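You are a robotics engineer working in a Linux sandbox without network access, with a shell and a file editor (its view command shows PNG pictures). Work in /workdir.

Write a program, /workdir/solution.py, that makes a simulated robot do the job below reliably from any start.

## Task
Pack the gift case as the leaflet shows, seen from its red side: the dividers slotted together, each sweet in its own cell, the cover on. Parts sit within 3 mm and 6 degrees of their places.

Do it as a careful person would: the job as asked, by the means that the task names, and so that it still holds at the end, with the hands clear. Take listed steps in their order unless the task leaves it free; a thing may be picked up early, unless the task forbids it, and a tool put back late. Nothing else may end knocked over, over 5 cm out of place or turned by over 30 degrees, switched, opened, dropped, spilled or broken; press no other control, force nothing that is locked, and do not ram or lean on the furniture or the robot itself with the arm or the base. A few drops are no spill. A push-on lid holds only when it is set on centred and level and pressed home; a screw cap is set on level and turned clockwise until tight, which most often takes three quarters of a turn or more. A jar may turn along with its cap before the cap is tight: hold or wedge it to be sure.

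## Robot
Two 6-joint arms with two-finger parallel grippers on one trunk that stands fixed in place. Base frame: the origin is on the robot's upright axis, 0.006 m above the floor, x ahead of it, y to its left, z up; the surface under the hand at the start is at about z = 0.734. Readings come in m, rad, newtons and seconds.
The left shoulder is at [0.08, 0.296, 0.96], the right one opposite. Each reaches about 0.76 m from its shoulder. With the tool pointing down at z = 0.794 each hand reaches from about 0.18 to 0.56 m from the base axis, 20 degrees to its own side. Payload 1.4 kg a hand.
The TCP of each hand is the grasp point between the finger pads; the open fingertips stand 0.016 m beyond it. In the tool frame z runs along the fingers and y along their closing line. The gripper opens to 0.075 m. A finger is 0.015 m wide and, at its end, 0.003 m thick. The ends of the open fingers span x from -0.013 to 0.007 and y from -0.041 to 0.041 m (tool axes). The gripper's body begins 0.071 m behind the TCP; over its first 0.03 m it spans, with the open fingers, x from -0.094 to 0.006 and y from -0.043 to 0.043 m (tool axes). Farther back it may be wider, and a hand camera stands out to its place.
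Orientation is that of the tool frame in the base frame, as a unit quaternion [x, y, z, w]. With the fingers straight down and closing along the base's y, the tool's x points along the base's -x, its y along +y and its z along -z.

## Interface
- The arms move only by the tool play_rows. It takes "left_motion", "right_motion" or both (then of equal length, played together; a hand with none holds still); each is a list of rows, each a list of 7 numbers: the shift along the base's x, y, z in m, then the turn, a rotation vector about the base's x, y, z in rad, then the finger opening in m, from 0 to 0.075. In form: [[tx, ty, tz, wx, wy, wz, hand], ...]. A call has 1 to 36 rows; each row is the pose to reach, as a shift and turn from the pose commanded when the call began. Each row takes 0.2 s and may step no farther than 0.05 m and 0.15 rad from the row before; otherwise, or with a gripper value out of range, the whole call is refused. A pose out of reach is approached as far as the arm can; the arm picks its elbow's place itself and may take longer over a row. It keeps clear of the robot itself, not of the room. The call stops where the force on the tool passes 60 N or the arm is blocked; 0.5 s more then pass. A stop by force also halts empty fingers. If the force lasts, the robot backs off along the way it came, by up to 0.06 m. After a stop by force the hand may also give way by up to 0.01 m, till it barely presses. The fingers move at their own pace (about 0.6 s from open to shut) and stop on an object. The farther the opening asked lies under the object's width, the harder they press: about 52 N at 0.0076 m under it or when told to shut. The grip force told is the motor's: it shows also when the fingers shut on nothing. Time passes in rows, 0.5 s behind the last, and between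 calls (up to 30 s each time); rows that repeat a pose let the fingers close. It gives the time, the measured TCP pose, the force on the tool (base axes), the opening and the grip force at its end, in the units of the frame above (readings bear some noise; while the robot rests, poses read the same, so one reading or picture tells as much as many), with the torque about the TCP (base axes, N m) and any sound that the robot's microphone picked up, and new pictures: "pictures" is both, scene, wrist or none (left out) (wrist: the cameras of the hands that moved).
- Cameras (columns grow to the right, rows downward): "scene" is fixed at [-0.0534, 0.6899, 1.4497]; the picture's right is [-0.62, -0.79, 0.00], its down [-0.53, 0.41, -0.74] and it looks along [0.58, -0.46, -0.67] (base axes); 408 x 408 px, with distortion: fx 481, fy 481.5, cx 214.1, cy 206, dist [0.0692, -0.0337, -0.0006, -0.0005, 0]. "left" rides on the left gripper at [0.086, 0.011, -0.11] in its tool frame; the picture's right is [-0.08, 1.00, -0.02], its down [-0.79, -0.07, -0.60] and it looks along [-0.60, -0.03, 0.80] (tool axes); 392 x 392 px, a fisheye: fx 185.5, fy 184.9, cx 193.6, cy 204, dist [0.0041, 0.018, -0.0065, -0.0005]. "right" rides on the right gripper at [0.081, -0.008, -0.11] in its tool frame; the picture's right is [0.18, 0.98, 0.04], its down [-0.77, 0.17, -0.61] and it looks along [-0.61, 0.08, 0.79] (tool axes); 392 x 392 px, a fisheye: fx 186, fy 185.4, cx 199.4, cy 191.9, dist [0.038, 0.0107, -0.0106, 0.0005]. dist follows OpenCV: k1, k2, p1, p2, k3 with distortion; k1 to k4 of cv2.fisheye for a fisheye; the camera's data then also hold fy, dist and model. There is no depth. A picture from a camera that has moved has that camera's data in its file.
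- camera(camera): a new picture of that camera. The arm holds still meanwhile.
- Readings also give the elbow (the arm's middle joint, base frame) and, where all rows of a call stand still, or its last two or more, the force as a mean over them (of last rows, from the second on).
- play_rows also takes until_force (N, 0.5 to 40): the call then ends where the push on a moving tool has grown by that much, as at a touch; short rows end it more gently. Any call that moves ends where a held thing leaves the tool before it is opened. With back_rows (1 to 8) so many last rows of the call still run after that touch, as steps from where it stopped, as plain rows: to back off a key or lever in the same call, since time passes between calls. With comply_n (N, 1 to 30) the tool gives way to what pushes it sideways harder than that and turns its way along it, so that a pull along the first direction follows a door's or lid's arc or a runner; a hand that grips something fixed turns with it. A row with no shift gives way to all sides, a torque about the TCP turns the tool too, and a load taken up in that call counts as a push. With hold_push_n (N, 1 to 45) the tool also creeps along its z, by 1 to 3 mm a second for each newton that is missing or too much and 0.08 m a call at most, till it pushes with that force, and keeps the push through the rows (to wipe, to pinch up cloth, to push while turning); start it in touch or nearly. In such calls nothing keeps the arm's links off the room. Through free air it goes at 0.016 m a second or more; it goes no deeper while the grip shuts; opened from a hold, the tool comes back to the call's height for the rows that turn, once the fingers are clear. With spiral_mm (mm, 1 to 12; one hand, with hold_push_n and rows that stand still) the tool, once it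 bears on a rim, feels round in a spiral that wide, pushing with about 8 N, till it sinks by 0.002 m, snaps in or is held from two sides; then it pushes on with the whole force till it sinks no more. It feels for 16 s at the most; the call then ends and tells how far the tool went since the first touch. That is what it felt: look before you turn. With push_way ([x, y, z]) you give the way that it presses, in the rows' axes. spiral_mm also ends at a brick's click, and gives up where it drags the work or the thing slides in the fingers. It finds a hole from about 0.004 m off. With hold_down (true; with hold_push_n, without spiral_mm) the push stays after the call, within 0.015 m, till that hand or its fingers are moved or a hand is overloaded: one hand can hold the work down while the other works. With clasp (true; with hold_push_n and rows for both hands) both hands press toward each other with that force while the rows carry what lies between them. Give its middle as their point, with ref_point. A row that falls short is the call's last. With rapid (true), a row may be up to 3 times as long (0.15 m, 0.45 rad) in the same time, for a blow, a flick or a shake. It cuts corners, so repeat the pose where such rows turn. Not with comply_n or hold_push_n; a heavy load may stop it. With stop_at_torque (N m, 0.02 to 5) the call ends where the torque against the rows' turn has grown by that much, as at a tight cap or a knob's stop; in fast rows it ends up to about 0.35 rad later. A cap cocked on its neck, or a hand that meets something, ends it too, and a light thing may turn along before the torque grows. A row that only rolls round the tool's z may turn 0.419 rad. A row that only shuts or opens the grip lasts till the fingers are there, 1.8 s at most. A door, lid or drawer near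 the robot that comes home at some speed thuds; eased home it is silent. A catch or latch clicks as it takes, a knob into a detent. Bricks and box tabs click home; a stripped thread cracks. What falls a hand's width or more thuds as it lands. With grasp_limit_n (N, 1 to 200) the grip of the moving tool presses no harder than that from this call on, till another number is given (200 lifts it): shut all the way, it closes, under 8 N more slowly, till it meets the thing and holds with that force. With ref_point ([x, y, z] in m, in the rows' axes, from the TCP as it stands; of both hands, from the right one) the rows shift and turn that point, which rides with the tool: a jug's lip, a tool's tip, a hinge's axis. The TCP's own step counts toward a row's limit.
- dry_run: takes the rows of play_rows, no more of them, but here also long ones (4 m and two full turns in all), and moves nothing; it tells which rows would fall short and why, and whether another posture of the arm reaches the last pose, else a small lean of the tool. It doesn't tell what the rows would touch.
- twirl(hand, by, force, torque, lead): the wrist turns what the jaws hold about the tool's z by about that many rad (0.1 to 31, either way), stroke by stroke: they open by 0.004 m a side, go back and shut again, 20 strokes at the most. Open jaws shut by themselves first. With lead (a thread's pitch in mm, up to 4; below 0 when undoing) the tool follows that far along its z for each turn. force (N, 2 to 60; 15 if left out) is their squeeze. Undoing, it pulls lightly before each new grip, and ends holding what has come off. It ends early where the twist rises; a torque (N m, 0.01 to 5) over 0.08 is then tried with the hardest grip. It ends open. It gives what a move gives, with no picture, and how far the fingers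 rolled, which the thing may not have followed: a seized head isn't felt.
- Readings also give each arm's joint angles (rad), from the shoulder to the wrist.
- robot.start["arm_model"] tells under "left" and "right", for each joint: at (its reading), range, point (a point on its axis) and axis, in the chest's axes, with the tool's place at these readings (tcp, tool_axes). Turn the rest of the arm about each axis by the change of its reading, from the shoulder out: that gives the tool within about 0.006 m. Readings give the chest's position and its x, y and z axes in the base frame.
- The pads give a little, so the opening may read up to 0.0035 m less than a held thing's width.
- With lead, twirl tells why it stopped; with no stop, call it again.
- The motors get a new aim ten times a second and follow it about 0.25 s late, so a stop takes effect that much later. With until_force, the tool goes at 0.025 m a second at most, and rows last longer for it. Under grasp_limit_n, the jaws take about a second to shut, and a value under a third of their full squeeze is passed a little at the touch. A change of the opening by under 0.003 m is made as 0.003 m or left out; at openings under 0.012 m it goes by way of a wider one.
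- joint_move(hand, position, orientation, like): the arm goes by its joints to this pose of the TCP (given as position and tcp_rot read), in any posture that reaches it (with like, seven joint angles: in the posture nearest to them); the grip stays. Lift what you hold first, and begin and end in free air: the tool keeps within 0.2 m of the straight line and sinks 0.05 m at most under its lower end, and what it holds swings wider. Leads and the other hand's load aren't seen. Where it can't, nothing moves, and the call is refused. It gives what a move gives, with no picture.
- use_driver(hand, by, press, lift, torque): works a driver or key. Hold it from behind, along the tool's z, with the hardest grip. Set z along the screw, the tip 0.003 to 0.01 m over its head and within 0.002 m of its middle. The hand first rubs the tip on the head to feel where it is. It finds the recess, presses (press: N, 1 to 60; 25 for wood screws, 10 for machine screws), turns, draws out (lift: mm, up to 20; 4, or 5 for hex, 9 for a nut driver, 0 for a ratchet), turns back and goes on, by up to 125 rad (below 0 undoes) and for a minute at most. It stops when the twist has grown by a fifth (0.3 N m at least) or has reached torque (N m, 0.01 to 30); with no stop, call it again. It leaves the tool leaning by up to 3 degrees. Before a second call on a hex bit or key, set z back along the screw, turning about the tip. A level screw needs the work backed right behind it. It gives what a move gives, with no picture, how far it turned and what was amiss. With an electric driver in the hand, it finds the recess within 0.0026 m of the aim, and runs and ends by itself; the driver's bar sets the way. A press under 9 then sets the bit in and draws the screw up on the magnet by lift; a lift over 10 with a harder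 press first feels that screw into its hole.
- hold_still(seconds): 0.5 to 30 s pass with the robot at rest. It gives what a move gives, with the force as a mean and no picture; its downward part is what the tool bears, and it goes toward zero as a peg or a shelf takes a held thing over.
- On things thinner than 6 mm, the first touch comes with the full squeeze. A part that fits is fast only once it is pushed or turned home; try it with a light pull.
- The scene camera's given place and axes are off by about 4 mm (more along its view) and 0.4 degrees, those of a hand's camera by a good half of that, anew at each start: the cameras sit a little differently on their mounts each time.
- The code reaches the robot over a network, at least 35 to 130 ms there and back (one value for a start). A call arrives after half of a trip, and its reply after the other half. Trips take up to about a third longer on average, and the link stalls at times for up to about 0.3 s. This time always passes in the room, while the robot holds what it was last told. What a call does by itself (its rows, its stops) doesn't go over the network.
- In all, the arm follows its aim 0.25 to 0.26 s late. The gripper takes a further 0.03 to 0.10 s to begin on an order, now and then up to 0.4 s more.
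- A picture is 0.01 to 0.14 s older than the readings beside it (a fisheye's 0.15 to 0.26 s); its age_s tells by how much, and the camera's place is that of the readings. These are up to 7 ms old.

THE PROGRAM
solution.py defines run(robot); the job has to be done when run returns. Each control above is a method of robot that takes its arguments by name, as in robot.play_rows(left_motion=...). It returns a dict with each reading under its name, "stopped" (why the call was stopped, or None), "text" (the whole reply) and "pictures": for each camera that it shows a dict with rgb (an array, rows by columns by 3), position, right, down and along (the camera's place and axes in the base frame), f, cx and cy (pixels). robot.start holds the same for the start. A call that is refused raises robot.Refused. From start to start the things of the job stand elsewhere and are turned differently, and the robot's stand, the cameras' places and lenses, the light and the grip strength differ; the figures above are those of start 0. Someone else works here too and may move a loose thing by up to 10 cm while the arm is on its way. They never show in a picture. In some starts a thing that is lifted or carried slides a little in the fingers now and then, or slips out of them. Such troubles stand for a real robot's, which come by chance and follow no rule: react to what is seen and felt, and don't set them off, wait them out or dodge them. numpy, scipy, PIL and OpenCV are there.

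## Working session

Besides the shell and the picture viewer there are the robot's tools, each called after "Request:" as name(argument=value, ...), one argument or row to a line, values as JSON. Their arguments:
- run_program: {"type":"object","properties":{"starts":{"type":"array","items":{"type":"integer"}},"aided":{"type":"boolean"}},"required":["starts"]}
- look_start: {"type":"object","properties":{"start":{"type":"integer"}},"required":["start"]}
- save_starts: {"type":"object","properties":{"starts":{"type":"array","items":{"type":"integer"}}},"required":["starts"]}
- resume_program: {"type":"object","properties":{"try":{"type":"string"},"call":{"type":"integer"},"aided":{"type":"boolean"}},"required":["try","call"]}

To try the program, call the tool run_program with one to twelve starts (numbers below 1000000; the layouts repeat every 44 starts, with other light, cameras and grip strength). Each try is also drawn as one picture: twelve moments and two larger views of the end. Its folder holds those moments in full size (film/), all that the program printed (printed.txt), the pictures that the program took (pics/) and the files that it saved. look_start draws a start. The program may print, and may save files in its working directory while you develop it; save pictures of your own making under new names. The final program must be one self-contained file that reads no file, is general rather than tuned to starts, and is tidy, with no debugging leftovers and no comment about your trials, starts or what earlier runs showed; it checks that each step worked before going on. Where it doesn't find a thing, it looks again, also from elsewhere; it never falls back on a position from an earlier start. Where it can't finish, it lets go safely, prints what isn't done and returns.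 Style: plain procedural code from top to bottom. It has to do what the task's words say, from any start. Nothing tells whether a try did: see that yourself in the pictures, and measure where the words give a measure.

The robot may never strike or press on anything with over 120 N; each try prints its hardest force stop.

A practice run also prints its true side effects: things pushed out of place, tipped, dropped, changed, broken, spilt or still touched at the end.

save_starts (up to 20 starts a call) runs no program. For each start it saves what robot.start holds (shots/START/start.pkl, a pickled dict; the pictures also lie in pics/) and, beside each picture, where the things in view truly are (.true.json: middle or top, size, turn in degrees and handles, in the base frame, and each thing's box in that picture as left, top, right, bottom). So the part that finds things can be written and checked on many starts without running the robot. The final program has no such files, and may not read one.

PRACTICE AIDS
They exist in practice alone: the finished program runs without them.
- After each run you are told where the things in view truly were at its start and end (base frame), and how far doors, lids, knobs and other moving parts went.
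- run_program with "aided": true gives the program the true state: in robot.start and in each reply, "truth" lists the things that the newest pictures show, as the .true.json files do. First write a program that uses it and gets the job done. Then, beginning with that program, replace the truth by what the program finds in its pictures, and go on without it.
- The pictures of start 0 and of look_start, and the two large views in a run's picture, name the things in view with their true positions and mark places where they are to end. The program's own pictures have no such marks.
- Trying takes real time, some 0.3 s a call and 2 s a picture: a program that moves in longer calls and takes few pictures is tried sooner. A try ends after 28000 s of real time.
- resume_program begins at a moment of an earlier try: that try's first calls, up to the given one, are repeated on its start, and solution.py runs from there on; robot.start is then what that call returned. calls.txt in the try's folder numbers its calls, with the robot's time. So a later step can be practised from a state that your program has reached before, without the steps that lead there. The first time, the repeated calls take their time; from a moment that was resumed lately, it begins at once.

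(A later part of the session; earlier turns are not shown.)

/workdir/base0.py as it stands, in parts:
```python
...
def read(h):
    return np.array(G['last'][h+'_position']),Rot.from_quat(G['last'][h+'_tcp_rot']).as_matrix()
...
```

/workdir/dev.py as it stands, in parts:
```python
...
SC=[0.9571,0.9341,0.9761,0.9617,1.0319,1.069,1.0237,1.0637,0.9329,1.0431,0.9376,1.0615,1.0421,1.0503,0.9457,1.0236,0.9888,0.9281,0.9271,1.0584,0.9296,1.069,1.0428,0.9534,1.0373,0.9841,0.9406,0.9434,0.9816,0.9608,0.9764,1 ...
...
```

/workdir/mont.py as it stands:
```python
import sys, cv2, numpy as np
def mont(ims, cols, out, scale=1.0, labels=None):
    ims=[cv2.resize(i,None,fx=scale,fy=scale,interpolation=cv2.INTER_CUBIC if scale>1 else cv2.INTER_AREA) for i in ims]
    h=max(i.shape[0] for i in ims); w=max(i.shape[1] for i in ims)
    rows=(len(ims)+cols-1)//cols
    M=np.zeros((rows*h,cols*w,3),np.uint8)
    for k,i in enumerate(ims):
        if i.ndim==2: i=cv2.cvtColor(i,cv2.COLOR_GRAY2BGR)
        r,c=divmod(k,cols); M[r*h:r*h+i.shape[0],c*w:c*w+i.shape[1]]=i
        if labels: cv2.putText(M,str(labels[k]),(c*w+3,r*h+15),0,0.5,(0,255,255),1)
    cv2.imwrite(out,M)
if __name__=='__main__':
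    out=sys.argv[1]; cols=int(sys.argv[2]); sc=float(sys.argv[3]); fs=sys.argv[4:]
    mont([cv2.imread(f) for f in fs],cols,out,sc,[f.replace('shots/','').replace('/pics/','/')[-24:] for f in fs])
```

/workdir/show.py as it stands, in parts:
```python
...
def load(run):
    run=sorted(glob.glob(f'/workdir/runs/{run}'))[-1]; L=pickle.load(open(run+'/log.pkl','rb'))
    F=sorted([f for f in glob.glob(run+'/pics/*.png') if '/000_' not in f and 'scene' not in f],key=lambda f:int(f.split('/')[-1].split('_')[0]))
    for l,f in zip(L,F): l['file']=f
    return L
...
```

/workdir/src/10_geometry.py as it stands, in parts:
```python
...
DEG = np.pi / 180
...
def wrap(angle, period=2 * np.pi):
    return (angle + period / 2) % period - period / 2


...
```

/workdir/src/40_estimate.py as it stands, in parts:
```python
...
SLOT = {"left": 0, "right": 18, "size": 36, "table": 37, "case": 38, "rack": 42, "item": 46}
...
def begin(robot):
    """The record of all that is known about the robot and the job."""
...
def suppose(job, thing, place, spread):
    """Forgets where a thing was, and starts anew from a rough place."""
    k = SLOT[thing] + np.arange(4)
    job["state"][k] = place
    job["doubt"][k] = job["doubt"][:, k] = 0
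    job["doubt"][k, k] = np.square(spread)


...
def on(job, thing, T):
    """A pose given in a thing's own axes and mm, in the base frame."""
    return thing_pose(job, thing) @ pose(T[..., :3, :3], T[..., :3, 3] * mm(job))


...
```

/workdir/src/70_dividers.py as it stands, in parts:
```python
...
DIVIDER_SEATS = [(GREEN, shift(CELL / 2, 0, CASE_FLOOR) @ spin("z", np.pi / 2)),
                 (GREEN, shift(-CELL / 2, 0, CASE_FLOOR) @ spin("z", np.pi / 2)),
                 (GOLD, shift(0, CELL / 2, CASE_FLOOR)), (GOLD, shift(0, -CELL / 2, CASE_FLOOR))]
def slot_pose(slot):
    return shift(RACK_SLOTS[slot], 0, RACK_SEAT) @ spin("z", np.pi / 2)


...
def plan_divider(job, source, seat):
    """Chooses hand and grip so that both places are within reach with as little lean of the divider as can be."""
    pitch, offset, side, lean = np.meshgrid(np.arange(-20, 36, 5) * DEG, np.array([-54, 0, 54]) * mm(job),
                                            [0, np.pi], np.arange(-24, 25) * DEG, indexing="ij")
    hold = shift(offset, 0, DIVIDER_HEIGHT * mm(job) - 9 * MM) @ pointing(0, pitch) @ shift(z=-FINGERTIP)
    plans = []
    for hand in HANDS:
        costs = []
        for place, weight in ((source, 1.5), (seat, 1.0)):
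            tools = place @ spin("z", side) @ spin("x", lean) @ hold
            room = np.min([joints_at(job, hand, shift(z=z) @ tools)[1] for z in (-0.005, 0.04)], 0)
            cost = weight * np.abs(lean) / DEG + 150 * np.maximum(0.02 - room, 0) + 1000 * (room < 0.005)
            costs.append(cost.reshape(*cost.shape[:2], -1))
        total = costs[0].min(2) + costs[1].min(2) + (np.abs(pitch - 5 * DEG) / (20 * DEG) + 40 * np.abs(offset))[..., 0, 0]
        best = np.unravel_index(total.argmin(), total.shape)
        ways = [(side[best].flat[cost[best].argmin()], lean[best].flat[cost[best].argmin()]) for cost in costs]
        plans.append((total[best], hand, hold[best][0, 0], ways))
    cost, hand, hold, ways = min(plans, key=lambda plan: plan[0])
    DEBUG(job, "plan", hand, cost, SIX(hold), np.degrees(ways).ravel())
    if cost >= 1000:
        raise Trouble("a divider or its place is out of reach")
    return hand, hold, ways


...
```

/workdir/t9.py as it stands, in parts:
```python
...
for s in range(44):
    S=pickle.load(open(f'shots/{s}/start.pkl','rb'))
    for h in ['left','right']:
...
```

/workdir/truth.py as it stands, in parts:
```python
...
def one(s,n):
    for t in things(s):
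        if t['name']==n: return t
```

```bash
cd /workdir && cat x.py dbg.py build.sh show.py dev.py
```

```text
def TRUE(n,k=0):
    t=DSTATE['truth'][n][k]; return t
def survey(job):
    views=job['views']=[]
    for hand,x,y,yaw,pitch in [('left',.42,.3,0,0),('left',.45,.33,0,28),('right',.44,-.03,10,18),('right',.5,-.03,5,50),('right',.42,-.3,0,0),('right',.45,-.33,0,28),('left',.44,.05,-10,18)]:
        travel(job,hand,shift(x,y,1.0)@pointing(yaw*DEG,pitch*DEG)); views.append(look(job,hand))
    for hand in HANDS:
        own=[v for v in views if v['hand']==hand]; M=job[hand]['mount']; v=prepare(dict(own[0],rgb=np.mean([v['rgb'] for v in own],0)))
        f=fit_pose(v,make_model(fingertip_solids(job[hand]['width']/MM),spacing=1.5,around=ANYTHING),inverse(M),leeway(2.5*MM,0.15*DEG,M[:3,3])); job[hand]['mount']=inverse(f['pose']); SAY('mount',f['share'])
    t=TRUE('gift case'); suppose(job,'case',[*t['centre'][:2],0,(t['yaw']+90)*DEG],[0.008,0.008,0,2*DEG])
    t=TRUE('divider rack'); suppose(job,'rack',[*t['centre'][:2],0,wrap((t['yaw']+90)*DEG,np.pi)],[0.008,0.008,0,2*DEG])
    job['packed']=[]; job['racked']={0:GREEN,1:GREEN,2:GOLD,3:GOLD}; m=case_model(job)
    locate(job,views[-1],'case',m)
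    for hand in HANDS:
        make_way(job,hand)
        for d,sw in [(0.27,0),(0.19,1),(0.19,-1)]:
            travel(job,hand,viewpoint(job,hand,thing_pose(job,'case')[:3,3],d,sw)); locate(job,look(job,hand),'case',m)
        SAY(hand,mm(job)*1000,TRUE('gift case')['size'][0]/0.184,np.degrees(job['state'][SLOT[hand]+6:SLOT[hand]+12]))
def REL(names):
    c=TRUE('gift case'); W=shift(*c['centre'][:2],c['foot_top_z'][0])@spin('z',(c['yaw']+90)*DEG); z=c['size'][0]/184
    return [(t['name'][:5],(carry(inverse(W),t['centre'])/z).round().astype(int).tolist(),t['tilt']) for n in DSTATE['truth'] for t in DSTATE['truth'][n] if any(x in n for x in names) and abs(carry(inverse(W),t['centre'])).max()<0.1]
def run(robot):
    job=begin(robot); survey(job)
    try:
        for material,seat in DIVIDER_SEATS: pack_divider(job,material,seat); SAY('TRUE',REL(['divider']))
    except Trouble as e: SAY('TROUBLE',e)
    for n in ['jam biscuit','marzipan dome','rum ball','clear cover']:
        if n not in DSTATE['truth']: continue
        p=np.array(TRUE(n)['centre']); hand='left' if p[1]>0 else 'right'; make_way(job,hand)
        for d,sw in [(0.2,0),(0.17,0.6)]: travel(job,hand,viewpoint(job,hand,p+[0,0,0.02],d,sw)); look(job,hand)
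import pickle, copy, sys, time
np.set_printoptions(precision=2, suppress=True, linewidth=220)
DLOG = []; DTXT = []; DSTATE = {"call": 0, "truth": {}, "t0": time.process_time()}
def SIX(T): return (to_six(T) * [1000, 1000, 1000, 57.3, 57.3, 57.3]).round(2)
def SAY(*a): DTXT.append(f'[{DSTATE["call"]}] ' + " ".join(f"{x:.4g}" if isinstance(x, float) else str(x) for x in a))
def DEBUG(job, *a):
    who = sys._getframe(1).f_code.co_name
    if who == "play":
        h, r, aim = a; f = sys._getframe(2); names = []
        while f and len(names) < 2: names.append(f.f_code.co_name); f = f.f_back
        SAY("  mv", h[0], "<".join(names), (tool_pose(job, h)[:3, 3] * 1000).round(1), "lag", ((read_pose(r, h) - aim)[:3, 3] * 1000).round(1), ((job[h]["joints"] - joints_for(job[h]["links"], aim)[0]) * 1000).round().astype(int), "F", r[h + "_ft_force"], "w", r[h + "_grip_width"], r[h + "_gripper_force"], r["stopped"] or "", *[l for l in r["text"].split("\n") if not l.startswith(("left", "right", "chest", "clock", "truth"))])
    elif who == "look":
        v = a[0]
        DLOG.append(dict(call=DSTATE["call"], who=sys._getframe(2).f_code.co_name, view={k: x for k, x in v.items() if k not in ("image", "looks", "free", "rgb")}, job=copy.deepcopy({k: x for k, x in job.items() if k not in ("robot", "views")}), truth=DSTATE.get("last"), fits=[]))
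    elif len(a) == 4 and isinstance(a[1], dict) and "share" in a[1]:
        v, f, T0, thing = a
        SAY("  fit", thing, round(float(f["share"]), 2), len(f.get("near", [])), SIX(inverse(T0) @ f["pose"]))
        if "edges" in f and DLOG: DLOG[-1]["fits"].append((thing, project(v, carry(f["pose"], f["edges"]["points"])).astype(np.float32), f["near"] > 0.2, f["pose"], T0))
    else: SAY(*a)
class Spy:
    def __init__(s, r): s.r = r; s.start = r.start; s.Refused = r.Refused; s.note(r.start)
    def note(s, r):
        if r.get("truth"):
            DSTATE["last"] = r["truth"]
            for n in {t["name"] for t in r["truth"]}: DSTATE["truth"][n] = [t for t in r["truth"] if t["name"] == n]
    def __getattr__(s, n):
        def f(**k):
            DSTATE["call"] += 1; r = getattr(s.r, n)(**k); s.note(r); return r
        return f
_run = run
def run(robot):
    try: _run(Spy(robot))
    finally:
        SAY("cpu", time.process_time() - DSTATE["t0"])
        open("dbg.txt", "w").write("\n".join(DTXT) + "\n"); pickle.dump(DLOG, open("log.pkl", "wb"))
#!/bin/bash
# build.sh dev [extra files] | final
cd /workdir
if [ "$1" = final ]; then cat src/[0-9]*.py | grep -v '^ *DEBUG(' > solution.py; else shift; cat src/[0-9]*.py "$@" dbg.py > solution.py; fi
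python3 -m py_compile solution.py && wc -l solution.py
"show.py RUN cols scale [crop] calls...: overlays"
import sys,pickle,glob,cv2,numpy as np
from mont import mont
from vis0 import draw
def load(run):
    run=sorted(glob.glob(f'/workdir/runs/{run}'))[-1]; L=pickle.load(open(run+'/log.pkl','rb'))
    F=sorted([f for f in glob.glob(run+'/pics/*.png') if '/000_' not in f and 'scene' not in f],key=lambda f:int(f.split('/')[-1].split('_')[0]))
    for l,f in zip(L,F): l['file']=f
    return L
def pict(l): return dict(l['view'],rgb=cv2.imread(l['file'])[...,::-1].copy())
if __name__=='__main__':
    L=load(sys.argv[1]); cols=int(sys.argv[2]); sc=float(sys.argv[3]); a=sys.argv[4:]; raw='raw' in a; full='full' in a; a=[x for x in a if x not in('raw','full')]
    sel=[l for l in L if any((int(x.split('-')[0])<=l['call']<=int(x.split('-')[-1])) for x in a)]; ims=[]
    for l in sel:
        F=[] if raw else l['fits']
        im=draw(pict(l),[np.concatenate([f[1][~f[2]] for f in F]),np.concatenate([f[1][f[2]] for f in F])] if F else [],sc)
        ims.append(im if full else im[:int(250*sc),int(30*sc):int(362*sc)])
    mont(ims,cols,'v/a.png',1,[f"{l['call']} {l['who']}" for l in sel])
import glob,pickle,sys,time
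for f in sorted(glob.glob('/workdir/src/[0-9]*.py')): exec(compile(open(f).read(),f,'exec'))
from mont import mont
from vis0 import draw
import truth as TR
np.set_printoptions(precision=3,suppress=True,linewidth=200)
def rd(r,h): return pose(Rotation.from_quat(r[h+'_tcp_rot']).as_matrix(),r[h+'_position'])
def six(T):
    x=to_six(T); return np.r_[x[:3]*1000,np.degrees(x[3:])].round(2)
SC=[0.9571,0.9341,0.9761,0.9617,1.0319,1.069,1.0237,1.0637,0.9329,1.0431,0.9376,1.0615,1.0421,1.0503,0.9457,1.0236,0.9888,0.9281,0.9271,1.0584,0.9296,1.069,1.0428,0.9534,1.0373,0.9841,0.9406,0.9434,0.9816,0.9608,0.9764,1.0319,0.9728,1.032,1.0468,0.9279,0.969,1.0434,1.056,0.9691,1.0299,0.9483,1.0616,0.9457]
def true_pose(t): return shift(t['centre'][0],t['centre'][1],t['foot_top_z'][0])@spin('z',(t['yaw']+90)*DEG)
def overlay(view,fit,sc=2):
    if 'edges' not in fit: return draw(view,[],sc)
    e=fit['edges']; uv=project(view,carry(fit['pose'],e['points'])); return draw(view,[uv[fit['near']<=0.2],uv[fit['near']>0.2]],sc)
def point_jac(builder,g,size,spacing=4.0):
    "model and d points / d g (by nearest neighbour on a small change)"
    from scipy.spatial import cKDTree
    m=make_model(builder(g),size,spacing); J=[]
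    for k in range(len(g)):
        h=np.array(g,float); h[k]+=0.03
        P=make_model(builder(h),size,spacing)['points']; d,i=cKDTree(P).query(m['points'])
        J.append(np.where(d[:,None]<1e-4,(P[i]-m['points'])/0.03,0))
    return m,np.stack(J,-1),cKDTree(m['points'])
def bundle(builder,g,sig,views,reaches=(4,3,2,2,2),spacing=4.0,st=leeway(0.01,0.1)):
    "views: list of [view,T,size(,T0)]"
    g=np.array(g,float); g0=g.copy(); n=len(g)
    for reach in reaches:
        cache={}; H=np.diag(1/np.array(sig,float)**2); b=H@(g-g0); allm=[]
        for V in views:
            v,T,size=V[:3]; T0=V[3] if len(V)>3 else T
            if size not in cache: cache[size]=point_jac(builder,g,size,spacing)
            m,JG,tree=cache[size]
            e=visible_edges(v,m,T); e=chosen(e,e['alone']); J=edge_slopes(v,e,T); place,merit=edge_candidates(v,e,T,reach,2); pr=to_six(inverse(T)@T0)
            x=settle(np.zeros((1,6)),J,place,merit,st,pr,[reach*0.4]*5)[0][0]; V[1]=T@from_six(x)
            miss=(J@x)[:,None]-place; near=merit*np.exp(-0.5*(miss/(reach*0.4))**2); k=near.argmax(1); i=np.arange(len(k)); miss=miss[i,k]; w=near[i,k]/(near[i,k]+0.3)*0.1/(reach*0.2)**2
            J=np.c_[np.einsum('ni,nig->ng',J[:,:3],JG[tree.query(e['points'])[1]]),J]
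            A=J.T@(J*w[:,None]); c=J.T@(w*miss); K=A[:n,n:]@np.linalg.inv(A[n:,n:]+st)
            H+=A[:n,:n]-K@A[n:,:n]; b+=c[:n]-K@(c[n:]+st@(x-pr)); allm.append(miss[near[i,k]>0.1])
        g-=1.2*np.linalg.solve(H,b)
    print(g.round(2),np.median(abs(np.concatenate(allm))).round(3),"sd",np.sqrt(np.diag(np.linalg.inv(H))).round(2))
    return g
def load_views(run,h=None):
    S,LOG=pickle.load(open(f'/workdir/runs/{run}/log.pkl','rb')); out=[]
    for l in LOG:
        if l[1]=='scene' or (h and l[1]!=h): continue
        p=l[2]['pictures'][l[1]]; M=inverse(rd(l[3],l[1]))@camera_pose(p)
        v=prepare(p,M,l[3][l[1]+'_grip_width']); v.update(M=M,C=camera_pose(p),hand=l[1],log=l); out.append(v)
    return out
def rectify(v,T,o,a,b,w,h,px):
    "plane o + a*u + b*v in model axes, mm"
    uu,vv=np.meshgrid(np.arange(-w*px,w*px+1)/px,np.arange(-h*px,h*px+1)/px)
    X=(np.array(o)+uu[...,None]*a+vv[...,None]*np.array(b))*MM
    return np.ascontiguousarray(sample(v['rgb'],project(v,carry(T,X)),cv2.INTER_CUBIC)[...,::-1])
```

```bash
cd /workdir && for s in 24 7 36 20; do echo == $s; grep -E "plan|try|TRUE" runs/011_start$s/dbg.txt | cut -c1-150 | head -60; done
```

```text
== 24
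[29] plan right 0.25 [ -2.78   0.    27.52   0.   170.01   0.  ] [0. 0. 0. 0.]
[42] try [ 0.57  0.01 -0.13  0.05 -0.02  0.03]
[53] TRUE [('green', [28, 0, 15], 0)]
[53] plan right 0 [ -1.39   0.    27.71   0.   175.01   0.  ] [0. 0. 0. 0.]
[66] try [ 0.27 -0.04 -0.36  0.06 -0.3  -0.01]
[77] try [ 0.94 -0.03 -0.4   0.   -0.31  0.05]
[87] try [ 0.83 -0.12 -0.4   0.02 -0.26 -0.3 ]
[99] TRUE [('green', [28, 0, 15], 0), ('green', [-29, 0, 15], 0)]
[99] plan right 0.1912 [ -1.39   0.    27.74   0.   175.01   0.  ] [0. 0. 0. 0.]
[112] try [ 0.42 -0.07  0.72 -0.02 -0.1   0.  ]
[122] try [ 0.07  0.01  0.68  0.1  -0.12  0.03]
[135] TRUE [('gold ', [1, 29, 15], 0), ('green', [28, 0, 15], 0), ('green', [-28, 1, 15], 0)]
[135] plan right 0 [ -1.39   0.    27.77   0.   175.01   0.  ] [0. 0. 0. 0.]
[148] try [ 0.98 -0.04  0.23 -0.02  0.02 -0.02]
[158] try [ 1.12 -0.02  0.21  0.08 -0.03  0.21]
[172] TRUE [('gold ', [1, 29, 15], 0), ('gold ', [1, -28, 15], 0), ('green', [29, 0, 15], 0), ('green', [-27, 0, 15], 0)]
== 7
[28] plan left 8.514 [ -9.18   0.    25.37   0.   145.01   0.  ] [180.   0. 180.   5.]
[44] try [ 0.97 -0.46 -0.11 -0.54 -0.14 -0.02]
[52] try [ 1.34 -0.48 -0.28 -0.34 -0.18  0.22]
[70] TRUE [('green', [28, -1, 15], 0)]
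[70] plan left 1.5 [ -9.18   0.    25.44   0.   145.01   0.  ] [180.   0. 180.   0.]
[83] try [ 1.73 -0.51 -0.11 -0.51 -0.3  -0.07]
[94] try [ 2.06 -0.48 -0.37 -0.4  -0.39  0.27]
[104] try [ 2.41 -0.51 -0.57 -0.37 -0.43  0.2 ]
[115] try [ 2.76 -0.65 -0.68 -0.37 -0.55 -0.34]
[127] try [ 2.95 -0.68 -0.74 -0.3  -0.64 -0.3 ]
[137] try [ 3.07 -0.68 -0.73 -0.34 -0.71 -0.31]
[150] try [ 3.22 -0.67 -0.75 -0.23 -0.78 -0.28]
[159] try [ 3.09 -0.56 -0.75 -0.32 -0.7   0.28]
[170] try [ 3.27 -0.59 -0.8  -0.36 -0.72 -0.05]
[191] TRUE [('green', [27, 0, 15], 0), ('green', [-28, 0, 15], 0)]
[191] plan left 3.417 [ -9.18   0.    25.48   0.   145.01   0.  ] [180.   0.   0.   0.]
[203] try [-1.35 -0.24 -2.79 -0.05  0.25  0.02]
[213] try [-1.29 -0.31 -2.78  0.09  0.17  0.03]
[223] try [-1.43 -0.27 -2.66  0.04  0.14 -0.15]
[232] try [-1.33 -0.34 -2.58  0.03  0.09 -0.16]
[241] try [-0.88 -0.19 -2.25  0.17  0.31  0.04]
[261] TRUE [('gold ', [0, 27, 15], 0), ('green', [28, -1, 15], 0), ('green', [-28, 0, 15], 0)]
[261] plan left 3.68 [-64.64   0.    26.04   0.   150.01   0.  ] [180.   0.   0.   0.]
[277] try [ 0.4  -0.07  0.6  -0.01 -0.19  0.03]
[289] TRUE [('gold ', [0, 28, 15], 0), ('gold ', [-1, -28, 15], 0), ('green', [27, 0, 15], 0), ('green', [-29, 1, 15], 0)]
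== 36
[29] plan left 19.41 [-61.26   0.    23.59   0.   145.01   0.  ] [180.   0. 180.  14.]
[46] try [ 1.03  0.01  0.98 -0.06  0.15 -0.14]
[56] try [ 1.22  0.01  0.96 -0.06  0.13 -0.13]
[65] try [ 1.38  0.04  0.92 -0.06  0.1  -0.16]
[76] try [ 1.51  0.04  0.88 -0.06  0.06 -0.16]
[85] try [ 1.53  0.08  0.83 -0.05  0.02 -0.2 ]
[94] try [ 1.62  0.08  0.78 -0.04 -0.01 -0.21]
[104] try [ 1.81  0.07  0.76 -0.05 -0.04 -0.19]
[118] TRUE [('green', [29, 0, 16], 0)]
[118] plan left 7.035 [-61.05   0.    23.51   0.   145.01   0.  ] [180.   0. 180.   1.]
[130] try [ 2.24 -0.07 -1.14 -0.01  0.32  0.04]
[141] try [ 2.73 -0.05 -1.1  -0.06  0.34 -0.08]
[151] try [ 3.02 -0.03 -1.1  -0.07  0.33 -0.1 ]
[160] try [ 3.08 -0.02 -1.14 -0.06  0.29 -0.1 ]
[171] try [ 3.17 -0.04 -1.16 -0.05  0.27 -0.08]
[181] try [ 3.41 -0.03 -1.17 -0.07  0.25 -0.09]
[192] try [ 3.48 -0.03 -1.2  -0.06  0.22 -0.09]
[202] try [ 3.51 -0.03 -1.23 -0.04  0.19 -0.07]
[212] try [ 3.7  -0.02 -1.23 -0.05  0.18 -0.09]
[224] TRUE [('green', [29, 0, 16], 0), ('green', [-28, 2, 26], 8)]
[224] plan right 11.46 [-61.03   0.    23.5    0.   145.01   0.  ] [0. 0. 0. 6.]
[238] try [-0.42  0.   -0.46  0.    0.16  0.  ]
[255] TRUE [('gold ', [1, 28, 16], 5), ('green', [29, 0, 16], 0), ('green', [-27, 0, 16], 0)]
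[255] plan right 3.577 [-61.11   0.    23.53   0.   145.01   0.  ] [0. 0. 0. 0.]
[269] try [-0.41  0.08  0.41  0.01  0.19 -0.12]
[279] TRUE [('gold ', [1, 29, 16], 2), ('gold ', [0, -28, 16], 0), ('green', [28, 1, 16], 0), ('green', [-28, 1, 16], 0)]
== 20
[29] plan right 0.25 [ -2.78   0.    25.29   0.   170.01   0.  ] [0. 0. 0. 0.]
[42] try [ 1.08 -0.16  0.73  0.14 -0.1  -0.21]
[51] try [ 0.59 -0.13  0.71  0.15 -0.08 -0.42]
[64] TRUE [('green', [28, 0, 15], 1)]
[64] plan right 0 [ -1.39   0.    25.52   0.   175.01   0.  ] [0. 0. 0. 0.]
[77] try [-0.77 -0.18  0.42  0.25 -0.01 -0.24]
[86] try [ 0.04 -0.1   0.39  0.03 -0.01  0.19]
[96] try [ 0.59 -0.17  0.38  0.11  0.01 -0.41]
[107] try [ 0.6  -0.12  0.36  0.13  0.01 -0.12]
[117] try [ 0.88 -0.16  0.36  0.11  0.04 -0.36]
[126] try [ 0.71 -0.15  0.34  0.13  0.05 -0.41]
[135] try [ 0.72 -0.09  0.3   0.02  0.03  0.18]
[145] try [ 0.23 -0.16  0.26  0.07  0.02 -0.33]
[156] try [-0.11 -0.15  0.17  0.06  0.01 -0.29]
[167] TRUE [('green', [28, 0, 15], 0), ('green', [-28, 0, 15], 0)]
[167] plan right 0.25 [ -2.78   0.    25.34   0.   170.01   0.  ] [0. 0. 0. 0.]
[180] try [ 0.03  0.05 -0.02  0.07  0.04 -0.1 ]
[193] TRUE [('gold ', [-1, 27, 15], 0), ('green', [28, -1, 15], 0), ('green', [-28, -1, 15], 0)]
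[193] plan right 0 [ -1.39   0.    25.56   0.   175.01   0.  ] [0. 0. 0. 0.]
[206] try [ 0.42  0.04  0.23 -0.02  0.2  -0.  ]
[216] try [ 0.53  0.    0.21  0.05  0.17 -0.08]
[229] TRUE [('gold ', [-1, 27, 15], 0), ('gold ', [0, -29, 15], 0), ('green', [28, 0, 15], 0), ('green', [-28, -1, 15], 0)]
```

```bash
cd /workdir && grep -E "plan|try|TRUE|now" runs/011_start20/dbg.txt | cut -c1-110 | head -120
```

```text
[29] plan right 0.25 [ -2.78   0.    25.29   0.   170.01   0.  ] [0. 0. 0. 0.]
[42] try [ 1.08 -0.16  0.73  0.14 -0.1  -0.21]
[45] now [-0.41  1.27 22.52  0.06 -0.23  0.04]
[46] now [-0.12  1.25 18.74 -0.03 -0.31  0.11]
[47] now [ 0.05  0.6  18.55 -0.23 -0.32  0.1 ]
[48] now [-0.63 -0.6  17.74 -0.72  0.14  0.04]
[49] now [-0.69 -0.6  17.6  -0.72  0.3   0.04]
[51] try [ 0.59 -0.13  0.71  0.15 -0.08 -0.42]
[55] now [ 0.83  1.7  22.36  0.26 -0.26  0.51]
[56] now [ 1.37 -0.1  19.68 -0.14 -0.66  0.4 ]
[57] now [ 1.53 -0.45 15.48 -0.14 -0.67  0.38]
[58] now [ 1.03  0.08 11.03 -0.1  -0.6   0.35]
[59] now [ 1.34 -0.52  5.63 -0.07 -0.59  0.38]
[60] now [ 1.42 -0.68  1.64 -0.2  -0.67  0.32]
[61] now [ 1.07 -0.16 -1.38 -0.08 -0.59  0.37]
[64] TRUE [('green', [28, 0, 15], 1)]
[64] plan right 0 [ -1.39   0.    25.52   0.   175.01   0.  ] [0. 0. 0. 0.]
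[77] try [-0.77 -0.18  0.42  0.25 -0.01 -0.24]
[79] now [ 0.06  0.62 25.32  0.02 -0.21 -0.07]
[80] now [ 1.25 -0.63 18.85 -0.16 -0.34 -0.07]
[81] now [ 1.94 -1.74 18.67 -0.37 -0.47 -0.08]
[82] now [ 3.7  -4.42 17.92 -0.96 -0.86  0.07]
[83] now [ 4.23 -4.67 17.71 -1.09 -0.9  -0.11]
[84] now [ 4.57 -4.97 17.66 -1.34 -0.99  0.05]
[86] try [ 0.04 -0.1   0.39  0.03 -0.01  0.19]
[90] now [ 0.03  1.58 22.5  -0.04 -0.11  0.06]
[91] now [-0.56  1.2  19.16  0.04 -0.02  0.06]
[92] now [-0.46  1.   18.96  0.04 -0.02  0.06]
[93] now [-0.69 -0.12 18.98 -0.22  0.06  0.21]
[94] now [-0.64 -0.32 18.44 -0.14  0.14  0.18]
[96] try [ 0.59 -0.17  0.38  0.11  0.01 -0.41]
[100] now [ 1.15  0.58 23.77 -0.2  -0.26  0.2 ]
[101] now [ 0.77  1.1  19.48 -0.3  -0.32  0.28]
[102] now [ 0.88  1.1  19.37 -0.3  -0.32  0.28]
[103] now [ 0.89  1.13 19.23 -0.2  -0.26  0.22]
[104] now [ 2.55 -2.01 18.4  -0.68 -0.45  0.27]
[105] now [ 3.42 -3.35 18.07 -1.   -0.62  0.34]
[107] try [ 0.6  -0.12  0.36  0.13  0.01 -0.12]
[111] now [-2.66  0.64 22.15  0.04  0.06 -0.16]
[112] now [-1.09 -2.18 20.66 -0.43 -0.28 -0.18]
[113] now [-1.03 -2.25 19.64 -0.54 -0.36 -0.22]
[114] now [-0.97 -2.22 19.53 -0.53 -0.36 -0.37]
[115] now [-1.25 -2.81 19.62 -0.54 -0.36 -0.34]
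[117] try [ 0.88 -0.16  0.36  0.11  0.04 -0.36]
[120] now [-0.96  1.   21.98  0.21  0.18  0.06]
[121] now [-0.66  0.76 19.17  0.2   0.18  0.13]
[122] now [-0.66  0.86 18.97  0.2   0.18  0.13]
[123] now [-1.37  0.72 18.53  0.03  0.48  0.19]
[124] now [-1.51  0.59 18.32 -0.06  0.56  0.35]
[126] try [ 0.71 -0.15  0.34  0.13  0.05 -0.41]
[128] now [ 0.33  1.64 23.6   0.04  0.08 -0.11]
[129] now [ 0.89  1.05 19.62 -0.12 -0.08 -0.09]
[130] now [ 1.94 -0.49 19.1  -0.51 -0.35 -0.07]
[131] now [ 2.82 -1.66 18.85 -0.67 -0.51 -0.08]
[132] now [ 3.84 -3.22 18.16 -0.98 -1.   -0.16]
[133] now [ 4.31 -3.79 17.89 -1.06 -1.09 -0.09]
[135] try [ 0.72 -0.09  0.3   0.02  0.03  0.18]
[139] now [-3.17  0.87 21.29  0.24  0.25 -0.04]
[140] now [-2.12 -1.49 19.67 -0.15 -0.02 -0.06]
[141] now [-2.83 -1.13 18.93 -0.15  0.13 -0.17]
[142] now [-2.81 -1.25 18.83 -0.16  0.13 -0.07]
[143] now [-2.69 -1.44 18.76 -0.25  0.07 -0.05]
[145] try [ 0.23 -0.16  0.26  0.07  0.02 -0.33]
[149] now [ 0.65  1.84 23.15  0.08 -0.03  0.04]
[150] now [ 0.25  2.32 19.6   0.17  0.03  0.09]
[151] now [ 2.25 -0.02 19.02 -0.24 -0.37  0.15]
[152] now [ 2.85 -0.88 18.84 -0.44 -0.51  0.13]
[153] now [ 3.34 -1.72 18.46 -0.66 -0.63  0.1 ]
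[154] now [ 3.38 -1.85 18.06 -0.67 -0.63  0.17]
[156] try [-0.11 -0.15  0.17  0.06  0.01 -0.29]
[158] now [-0.59  0.74 23.59 -0.04 -0.17 -0.04]
[159] now [-0.42 -0.22 19.37 -0.32 -0.36 -0.05]
[160] now [-0.4  -0.31 14.85 -0.32 -0.37 -0.07]
[161] now [-0.76  0.09  9.8  -0.23 -0.3  -0.01]
[162] now [-0.68 -0.1   4.98 -0.24 -0.31 -0.  ]
[163] now [-0.27 -0.63  1.9  -0.32 -0.37 -0.13]
[164] now [-0.42 -0.42 -1.21 -0.32 -0.38 -0.18]
[167] TRUE [('green', [28, 0, 15], 0), ('green', [-28, 0, 15], 0)]
[167] plan right 0.25 [ -2.78   0.    25.34   0.   170.01   0.  ] [0. 0. 0. 0.]
[180] try [ 0.03  0.05 -0.02  0.07  0.04 -0.1 ]
[184] now [-0.64  0.33 23.42 -0.05  0.12 -0.28]
[185] now [-0.4   0.41 18.09 -0.11  0.2  -0.26]
[186] now [-0.38  0.32 13.39 -0.11  0.19 -0.2 ]
[187] now [-0.03  0.52 10.12 -0.06  0.11 -0.21]
[188] now [ 0.05  0.6   6.29 -0.1   0.19 -0.29]
[189] now [ 0.81  1.03  1.76  0.04 -0.03 -0.29]
[190] now [-0.29  0.3  -1.51 -0.09  0.18 -0.28]
[193] TRUE [('gold ', [-1, 27, 15], 0), ('green', [28, -1, 15], 0), ('green', [-28, -1, 15], 0)]
[193] plan right 0 [ -1.39   0.    25.56   0.   175.01   0.  ] [0. 0. 0. 0.]
[206] try [ 0.42  0.04  0.23 -0.02  0.2  -0.  ]
[210] now [-1.31  0.06 23.04  0.06 -0.05 -0.03]
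[211] now [-1.29  0.02 20.74  0.05 -0.05 -0.01]
[212] now [-1.38 -0.02 20.44  0.06 -0.05 -0.01]
[213] now [-1.34  0.02 20.53  0.06 -0.05 -0.05]
[214] now [-1.38 -0.   20.39  0.01  0.04 -0.04]
[216] try [ 0.53  0.    0.21  0.05  0.17 -0.08]
[220] now [-1.53  0.32 23.73  0.04 -0.03 -0.09]
[221] now [-0.49  0.64 18.38 -0.02  0.06  0.08]
[222] now [ 0.1   0.87 14.41  0.03 -0.04  0.09]
[223] now [ 0.18  0.58 10.11  0.03 -0.04  0.09]
[224] now [ 0.31  0.51  6.57 -0.02  0.05  0.09]
[225] now [ 0.65  0.62  1.27 -0.01  0.05  0.09]
[226] now [ 0.24  0.34 -0.83 -0.01  0.04  0.09]
[229] TRUE [('gold ', [-1, 27, 15], 0), ('gold ', [0, -29, 15], 0), ('green', [28, 0, 15], 0), ('green', [-28,
```

```bash
cd /workdir && ls -la --time-style=full-iso runs/011_start*/{dbg.txt,calls.txt} solution.py runs/010*/calls.txt; tail -n 2 runs/011_start*/dbg.txt | cut -c1-200; tail -n 3 runs/011_start7/calls.txt | cut -c1-200; sed -n 1,200p runs/011_start20/dbg.txt | grep -E "^\[(7[7-9]|8[0-9]|9[0-4])\]" | cut -c1-220; cat x1.py
```

```text
-rw-r--r-- 1 agent agent  3660 1970-01-01 00:00:00.000000000 +0000 runs/010_start24/calls.txt
-rw-r--r-- 1 agent agent  5119 1970-01-01 00:00:00.000000000 +0000 runs/011_start20/calls.txt
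-rw-r--r-- 1 agent agent 34481 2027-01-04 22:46:13.689125994 +0000 runs/011_start20/dbg.txt
-rw-r--r-- 1 agent agent  3882 1970-01-01 00:00:00.000000000 +0000 runs/011_start24/calls.txt
-rw-r--r-- 1 agent agent 25169 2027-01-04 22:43:24.477092554 +0000 runs/011_start24/dbg.txt
-rw-r--r-- 1 agent agent  6204 1970-01-01 00:00:00.000000000 +0000 runs/011_start36/calls.txt
-rw-r--r-- 1 agent agent 43012 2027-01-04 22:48:59.042046634 +0000 runs/011_start36/dbg.txt
-rw-r--r-- 1 agent agent  6408 1970-01-01 00:00:00.000000000 +0000 runs/011_start7/calls.txt
-rw-r--r-- 1 agent agent 45116 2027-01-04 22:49:48.373447298 +0000 runs/011_start7/dbg.txt
-rw-r--r-- 1 agent agent 45805 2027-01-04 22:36:36.300412577 +0000 solution.py
==> runs/011_start20/dbg.txt <==
[246]   mv r travel<run [ 579.7 -300.2  840.7] lag [-0.3 -1.3  0.3] [ -1  -9  16 -10   5   5] F [-9.1, 0.4, -0.5] w 0.0143 0.1 
[247] cpu 8.166

==> runs/011_start24/dbg.txt <==
[189]   mv r travel<run [ 550.5 -314.5  845.1] lag [ 0.4 -1.   2.1] [-2 -3 -3  2  0  4] F [-7.7, -0.9, 0.0] w 0.0134 0 
[190] cpu 6.53

==> runs/011_start36/dbg.txt <==
[296]   mv r travel<run [ 653.7 -272.9  852.5] lag [-0.2  0.2  0.3] [  2 -10  18 -11   5   1] F [-6.5, 0.3, -0.7] w 0.0142 0 
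[297] cpu 8.428

==> runs/011_start7/dbg.txt <==
[305]   mv r travel<run [ 684.  -237.3  895.5] lag [-0.1  2.2 -1.9] [ 5  0  7 -7  8  3] F [-1.0, 0.2, -0.6] w 0.0749 0.2 
[306] cpu 8.967
304 573.5 s camera
305 575.3 s play_rows
306 575.3 s camera
[77]   fit held 0.86 56 [-1.24 -0.19 -0.04  0.25 -0.01 -0.24]
[77]   fit case 0.72 496 [ 0.17  2.35 -2.38  0.07 -0.2   0.22]
[77] try [-0.77 -0.18  0.42  0.25 -0.01 -0.24]
[78]   mv r glide<insert_divider [441.5 -60.9 785.7] lag [ 0.5 -0.4  2.2] [ -5  -3  -5   8 -10  -3] F [0.4, -0.8, -0.6] w 0.0025 50 
[79]   mv r steer<insert_divider [441.6 -60.9 785.4] lag [ 0.7 -0.2  3.5] [ -5  -5  -6  10 -11  -2] F [-1.1, -1.4, 0.2] w 0.0025 49.9 
[79] now [ 0.06  0.62 25.32  0.02 -0.21 -0.07]
[80]   mv r insert_divider<pack_divider [442.8 -59.7 778.9] lag [1.7 1.1 3.5] [ -5  -3 -11   8 -12  -1] F [-1.1, -0.6, 1.9] w 0.0025 49.8 
[80] now [ 1.25 -0.63 18.85 -0.16 -0.34 -0.07]
[81]   mv r insert_divider<pack_divider [443.8 -59.1 778.7] lag [2.9 1.4 7.8] [ -5 -10 -16  16 -10  -1] F [0.5, -0.8, 0.6] w 0.0025 49.9 
[81] now [ 1.94 -1.74 18.67 -0.37 -0.47 -0.08]
[82]   mv r insert_divider<pack_divider [446.3 -57.5 777.9] lag [ 5.2  3.1 11.4] [ -5 -17 -18  14 -11  -4] F [1.1, -0.3, 2.7] w 0.0025 49.8 
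[82] now [ 3.7  -4.42 17.92 -0.96 -0.86  0.07]
[83]   mv r insert_divider<pack_divider [446.4 -57.  777.7] lag [ 5.5  3.5 12. ] [ -4 -19 -18  12  -9   0] F [1.6, 1.0, 3.9] w 0.0025 50 
[83] now [ 4.23 -4.67 17.71 -1.09 -0.9  -0.11]
[84]   mv r insert_divider<pack_divider [446.6 -56.7 777.7] lag [ 5.7  3.8 12.1] [ -3 -23 -12   5  -8  -2] F [-0.6, 0.0, 4.8] w 0.0025 50.2 
[84] now [ 4.57 -4.97 17.66 -1.34 -0.99  0.05]
[85]   mv r glide<pack_divider [440.4 -60.4 789.8] lag [-1.1 -0.8 -6. ] [-2 13  1 -5 -5  0] F [0.7, -0.3, 0.1] w 0.0025 50.2 
[86]   fit held 0.8 56 [ 0.88 -0.11 -0.03  0.03 -0.    0.19]
[86]   fit case 0.71 486 [-0.31  1.74 -0.36  0.05 -0.08  0.22]
[86] try [ 0.04 -0.1   0.39  0.03 -0.01  0.19]
[87]   mv r glide<insert_divider [441.9 -59.9 787.1] lag [1.  1.1 3.4] [ 0 -4 -7  7 -3 -2] F [0.7, -0.4, 0.2] w 0.0025 49.7 
[88]   mv r steer<insert_divider [441.1 -60.9 783.7] lag [0.4 2.  2.8] [ 2 -6 -1  0 -2  1] F [1.5, 1.0, 0.2] w 0.0025 50.3 
[89]   mv r steer<insert_divider [440.6 -61.3 783. ] lag [-0.   2.   2.2] [ 2 -8  5 -5 -3  2] F [4.1, 2.6, -0.6] w 0.0025 50 
[90]   mv r steer<insert_divider [440.6 -61.5 782.5] lag [-0.6  2.1  1.2] [  3  -9  11 -11  -4   2] F [-0.9, -0.1, 0.4] w 0.0025 50.2 
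[90] now [ 0.03  1.58 22.5  -0.04 -0.11  0.06]
[91]   mv r insert_divider<pack_divider [441.  -62.  779.2] lag [-0.2  1.6  4.4] [  2 -12   4   1  -4   1] F [-0.4, -0.5, 1.8] w 0.0025 49.6 
[91] now [-0.56  1.2  19.16  0.04 -0.02  0.06]
[92]   mv r insert_divider<pack_divider [441.2 -61.9 779. ] lag [0.  1.6 8.7] [  2 -19  -2  13  -4   1] F [0.1, 0.3, 2.5] w 0.0025 49.5 
[92] now [-0.46  1.   18.96  0.04 -0.02  0.06]
[93]   mv r insert_divider<pack_divider [442.2 -62.1 779. ] lag [ 1.   1.4 10.3] [  1 -22  -3  14   0  -2] F [0.9, 0.6, 2.5] w 0.0025 50 
[93] now [-0.69 -0.12 18.98 -0.22  0.06  0.21]
[94]   mv r insert_divider<pack_divider [442.5 -62.  778.5] lag [1.1 1.7 9.7] [  2 -18  -8  18   0  -2] F [-4.4, -2.5, 3.6] w 0.0025 50.5 
[94] now [-0.64 -0.32 18.44 -0.14  0.14  0.18]
def TRUE(n,k=0):
    t=DSTATE['truth'][n][k]; return t
def survey(job):
    views=job['views']=[]
    for hand,x,y,yaw,pitch in [('left',.42,.3,0,0),('left',.45,.33,0,28),('right',.44,-.03,10,18),('right',.5,-.03,5,50),('right',.42,-.3,0,0),('right',.45,-.33,0,28),('left',.44,.05,-10,18)]:
        travel(job,hand,shift(x,y,1.0)@pointing(yaw*DEG,pitch*DEG)); views.append(look(job,hand))
    for hand in HANDS:
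        own=[v for v in views if v['hand']==hand]; M=job[hand]['mount']; v=prepare(dict(own[0],rgb=np.mean([v['rgb'] for v in own],0)))
        f=fit_pose(v,make_model(fingertip_solids(job[hand]['width']/MM),spacing=1.5),inverse(M),leeway(2.5*MM,0.15*DEG,M[:3,3])); job[hand]['mount']=inverse(f['pose']); SAY('mount',f['share'])
    t=TRUE('gift case'); suppose(job,'case',[*t['centre'][:2],0,(t['yaw']+90)*DEG],[0.008,0.008,0,2*DEG])
    t=TRUE('divider rack'); suppose(job,'rack',[*t['centre'][:2],0,wrap((t['yaw']+90)*DEG,np.pi)],[0.008,0.008,0,2*DEG])
    job['packed']=[]; job['racked']={0:GREEN,1:GREEN,2:GOLD,3:GOLD}; m=case_model(job)
    locate(job,views[-1],'case',m)
    for hand in HANDS:
        make_way(job,hand)
        for d,sw in [(0.27,0),(0.19,1),(0.19,-1)]:
            travel(job,hand,viewpoint(job,hand,thing_pose(job,'case')[:3,3],d,sw)); locate(job,look(job,hand),'case',m)
        SAY(hand,mm(job)*1000,TRUE('gift case')['size'][0]/0.184,np.degrees(job['state'][SLOT[hand]+6:SLOT[hand]+12]))
def divider(job,k):
    material,seat=DIVIDER_SEATS[k]; slot=k
    hand,hold,ways=plan_divider(job,on(job,'rack',slot_pose(slot)),on(job,'case',seat))
    make_way(job,hand); arm=job[hand]; rm=rack_model(job); dm=make_model(divider_solids(material),spacing=2)
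    src=lambda: on(job,'rack',slot_pose(slot))@spin('z',ways[0][0])@spin('x',ways[0][1])
    travel(job,hand,shift(z=0.07)@src()@hold,opening=0.02); locate(job,look(job,hand),'rack',rm)
    glide(job,hand,[shift(z=0.02)@src()@hold]); locate(job,look(job,hand),'rack',rm)
    glide(job,hand,[src()@hold],0.006); steer(job,hand,src()@hold,(1*MM,1*MM,0.6*DEG))
    grip(job,hand,0,grasp_limit_n=40)
    v=look(job,hand); locate(job,v,'rack',rm); held=inverse(tool_pose(job,hand))@src(); SAY('held',SIX(hold@held))
    rise(job,hand,0.06,step=0.006); del job['racked'][slot]
    dst=lambda: on(job,'case',seat)@spin('z',ways[1][0])
    lean=spin('x',ways[1][1]); cm=case_model(job)
    travel(job,hand,dst()@shift(z=0.06)@lean@hold)
    for z in (0.035,0.026):
        glide(job,hand,[dst()@shift(z=z)@lean@inverse(held)]); steer(job,hand,dst()@shift(z=z)@lean@inverse(held),(1*MM,2*MM,0.3*DEG))
        v=look(job,hand); h2,sh=fit_held(job,v,dm,held,np.diag(1/np.array([1*MM,0.7*MM,0.5*MM,0.7*DEG,0.3*DEG,0.5*DEG])**2)); SAY('held',SIX(hold@h2)); held=h2
        arm['load']=[carry(held,c*mm(job)) for c,_ in divider_solids(material)]
        locate(job,past_load(job,v),'case',cm)
    now=lambda: SIX(inverse(dst())@tool_pose(job,hand)@held)
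    rng=np.random.default_rng(0); rim=21.3*mm(job); rad=unit((dst()[:3,3]-arm['links']['root'])*[1,1,0])
    for n in range(14):
        off=shift(*(-1.2*MM*rad)) if n<8 else shift(*rng.uniform(-1.5,1.5,2)*MM)
        T=lambda z: off@dst()@shift(z=rim+z*MM)@lean@inverse(held)
        glide(job,hand,[T(16),T(4)],0.004); steer(job,hand,T(4),(0.7*MM,2.5*MM,0.4*DEG),3); SAY('now start',n,now())
        A=aimed_pose(job,hand)
        if n<8:
            for dz in (6,10,14):
                glide(job,hand,[shift(z=-dz*MM)@A],0.001); SAY('now',now())
            if now()[2]<17: glide(job,hand,[shift(z=-30*MM)@A],0.002); SAY('now',now())
        else:
            play(job,hand,np.tile(aimed_joints(job,hand),(5,1)),hold_push_n=4,**({'spiral_mm':4} if n>8 else {})); SAY('now',now())
            glide(job,hand,[shift(z=0.06)@aimed_pose(job,hand)],0.004); arm['aim']=tool_at(arm['links'],arm['joints']); arm['synced']=False
            glide(job,hand,[T(30)]); travel(job,hand,T(30))
        glide(job,hand,[T(16)],0.004)
        v=look(job,hand); held,sh=fit_held(job,v,dm,held,np.diag(1/np.array([1*MM,0.7*MM,0.5*MM,0.7*DEG,0.3*DEG,0.5*DEG])**2)); SAY('held',SIX(hold@held)); locate(job,past_load(job,v),'case',cm)
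def run(robot):
    job=begin(robot); survey(job); divider(job,0)
```

```bash
cd /workdir && cat truth.py && cat > t1.py <<'EOF'
from dev import *
import dev
OUT=[]
dev.DEBUG=lambda job,*a: OUT.append(a)
dev.SIX=six
class R: pass
src=open('src/70_dividers.py').read()
for top in (36,46,56):
  exec(src.replace('np.arange(-20, 36, 5)',f'np.arange(-20, {top}, 5)'),dev.__dict__)
  print('top',top)
  for s in range(44):
    c=TR.one(s,'gift case')
    if c['centre'][0]<0.53: continue
    r=R(); r.start=pickle.load(open(f'shots/{s}/start.pkl','rb')); job=begin(r); job['state'][SLOT['size']]=SC[s]; job['state'][SLOT['table']]=c['foot_top_z'][0]
    suppose(job,'case',[*c['centre'][:2],0,(c['yaw']+90)*DEG],[0]*4); t=TR.one(s,'divider rack'); suppose(job,'rack',[*t['centre'][:2],0,wrap((t['yaw']+90)*DEG,np.pi)],[0]*4)
    OUT.clear()
    for k,(m,seat) in enumerate(DIVIDER_SEATS): dev.plan_divider(job,on(job,'rack',slot_pose(k)),on(job,'case',seat))
    print(s,np.round(c['centre'][:2],2),[(o[1][0],int(180-o[3][4]) if o[3][4]>0 else int(-180-o[3][4]),int(o[4][1]),int(o[4][3])) for o in OUT])
EOF
python3 t1.py
```

```text
import json,pickle,numpy as np
def things(s):
    T={}
    for c in ['scene','left','right']:
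        for t in json.load(open(f'/workdir/shots/{s}/pics/000_{c}.true.json'))['things']:
            T[(t['name'],tuple(t['centre']))]=t
    return list(T.values())
def one(s,n):
    for t in things(s):
        if t['name']==n: return t
top 36Traceback (most recent call last):
  File "/workdir/t1.py", line 13, in <module>
    if c['centre'][0]<0.53: continue
       ~^^^^^^^^^^
TypeError: 'NoneType' object is not subscriptable
```

```bash
cd /workdir && sed -i "s/if c\['centre'\]\[0\]<0.53/if c is None or TR.one(s,'divider rack') is None or c['centre'][0]<0.53/" t1.py && python3 t1.py; python3 -c "
import truth as TR
print([s for s in range(44) if TR.one(s,'gift case') is None],[s for s in range(44) if TR.one(s,'divider rack') is None])"
```

```text
top 36
5 [0.54 0.07] [('l', 35, 0, 0), ('r', 35, 0, 0), ('r', 30, 0, 0), ('r', 30, 0, 0)]
7 [0.58 0.1 ] [('l', 35, 0, 6), ('l', 35, 0, 0), ('l', 30, 0, 0), ('l', 35, 0, 0)]
9 [ 0.54 -0.11] [('r', -15, 0, 0), ('r', 5, 0, 0), ('r', 15, 0, 0), ('r', 10, 0, 0)]
15 [ 0.53 -0.01] [('r', -20, 0, 0), ('r', 20, 0, 0), ('r', 30, 0, 0), ('r', 20, 0, 0)]
30 [ 0.55 -0.13] [('r', -10, 0, 0), ('r', 5, 0, 0), ('r', 15, 0, 0), ('r', 10, 0, 0)]
33 [0.55 0.11] [('l', 35, 0, 0), ('l', 35, 0, 0), ('l', 35, 0, 0), ('l', 35, 0, 0)]
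34 [ 0.55 -0.11] [('r', -20, 0, 0), ('r', 5, 0, 0), ('r', 20, 0, 0), ('r', 15, 0, 0)]
36 [0.6  0.05] [('r', -20, 0, 13), ('r', 35, 0, -1), ('r', 35, 0, 4), ('r', 35, 0, 0)]
37 [ 0.57 -0.03] [('r', -20, 0, 2), ('r', 30, 0, 0), ('r', 35, 0, 0), ('r', 25, 0, 0)]
40 [ 0.55 -0.08] [('r', -20, 0, 0), ('r', 15, 0, 0), ('r', 20, 0, 0), ('r', 15, 0, 0)]
top 46
5 [0.54 0.07] [('l', 35, 0, 0), ('r', 40, 0, 0), ('r', 45, 0, 0), ('r', 30, 0, 0)]
7 [0.58 0.1 ] [('l', 45, 0, 4), ('l', 35, 0, 0), ('l', 40, 0, 0), ('l', 45, 0, 0)]
9 [ 0.54 -0.11] [('r', -15, 0, 0), ('r', 5, 0, 0), ('r', 15, 0, 0), ('r', 10, 0, 0)]
15 [ 0.53 -0.01] [('r', 45, 0, 0), ('r', 20, 0, 0), ('r', 30, 0, 0), ('r', 20, 0, 0)]
30 [ 0.55 -0.13] [('r', -10, 0, 0), ('r', 5, 0, 0), ('r', 15, 0, 0), ('r', 10, 0, 0)]
33 [0.55 0.11] [('l', 35, 0, 0), ('l', 35, 0, 0), ('l', 35, 0, 0), ('l', 40, 0, 0)]
34 [ 0.55 -0.11] [('r', -20, 0, 0), ('r', 5, 0, 0), ('r', 20, 0, 0), ('r', 15, 0, 0)]
36 [0.6  0.05] [('r', 45, 0, -9), ('r', 45, 0, 0), ('r', 45, 0, 0), ('r', 45, 0, 0)]
37 [ 0.57 -0.03] [('r', 45, 0, -2), ('r', 30, 0, 0), ('r', 35, 0, 0), ('r', 25, 0, 0)]
40 [ 0.55 -0.08] [('r', 45, 0, 0), ('r', 15, 0, 0), ('r', 20, 0, 0), ('r', 15, 0, 0)]
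top 56
5 [0.54 0.07] [('l', 35, 0, 0), ('r', 40, 0, 0), ('r', 45, 0, 0), ('r', 30, 0, 0)]
7 [0.58 0.1 ] [('l', 55, 0, 1), ('l', 35, 0, 0), ('l', 40, 0, 0), ('l', 45, 0, 0)]
9 [ 0.54 -0.11] [('r', -15, 0, 0), ('r', 5, 0, 0), ('r', 15, 0, 0), ('r', 10, 0, 0)]
15 [ 0.53 -0.01] [('r', 45, 0, 0), ('r', 20, 0, 0), ('r', 30, 0, 0), ('r', 20, 0, 0)]
30 [ 0.55 -0.13] [('r', -10, 0, 0), ('r', 5, 0, 0), ('r', 15, 0, 0), ('r', 10, 0, 0)]
33 [0.55 0.11] [('l', 35, 0, 0), ('l', 35, 0, 0), ('l', 35, 0, 0), ('l', 40, 0, 0)]
34 [ 0.55 -0.11] [('r', -20, 0, 0), ('r', 5, 0, 0), ('r', 20, 0, 0), ('r', 15, 0, 0)]
36 [0.6  0.05] [('r', 55, 0, -5), ('r', 55, 0, 0), ('r', 55, 0, 0), ('r', 45, 0, 0)]
37 [ 0.57 -0.03] [('r', 55, 0, 0), ('r', 30, 0, 0), ('r', 35, 0, 0), ('r', 25, 0, 0)]
40 [ 0.55 -0.08] [('r', 45, 0, 0), ('r', 15, 0, 0), ('r', 20, 0, 0), ('r', 15, 0, 0)]
[0, 2, 3, 4, 8, 16, 17, 18, 23, 28, 29, 31, 38, 39, 41, 43] [32, 35]
```

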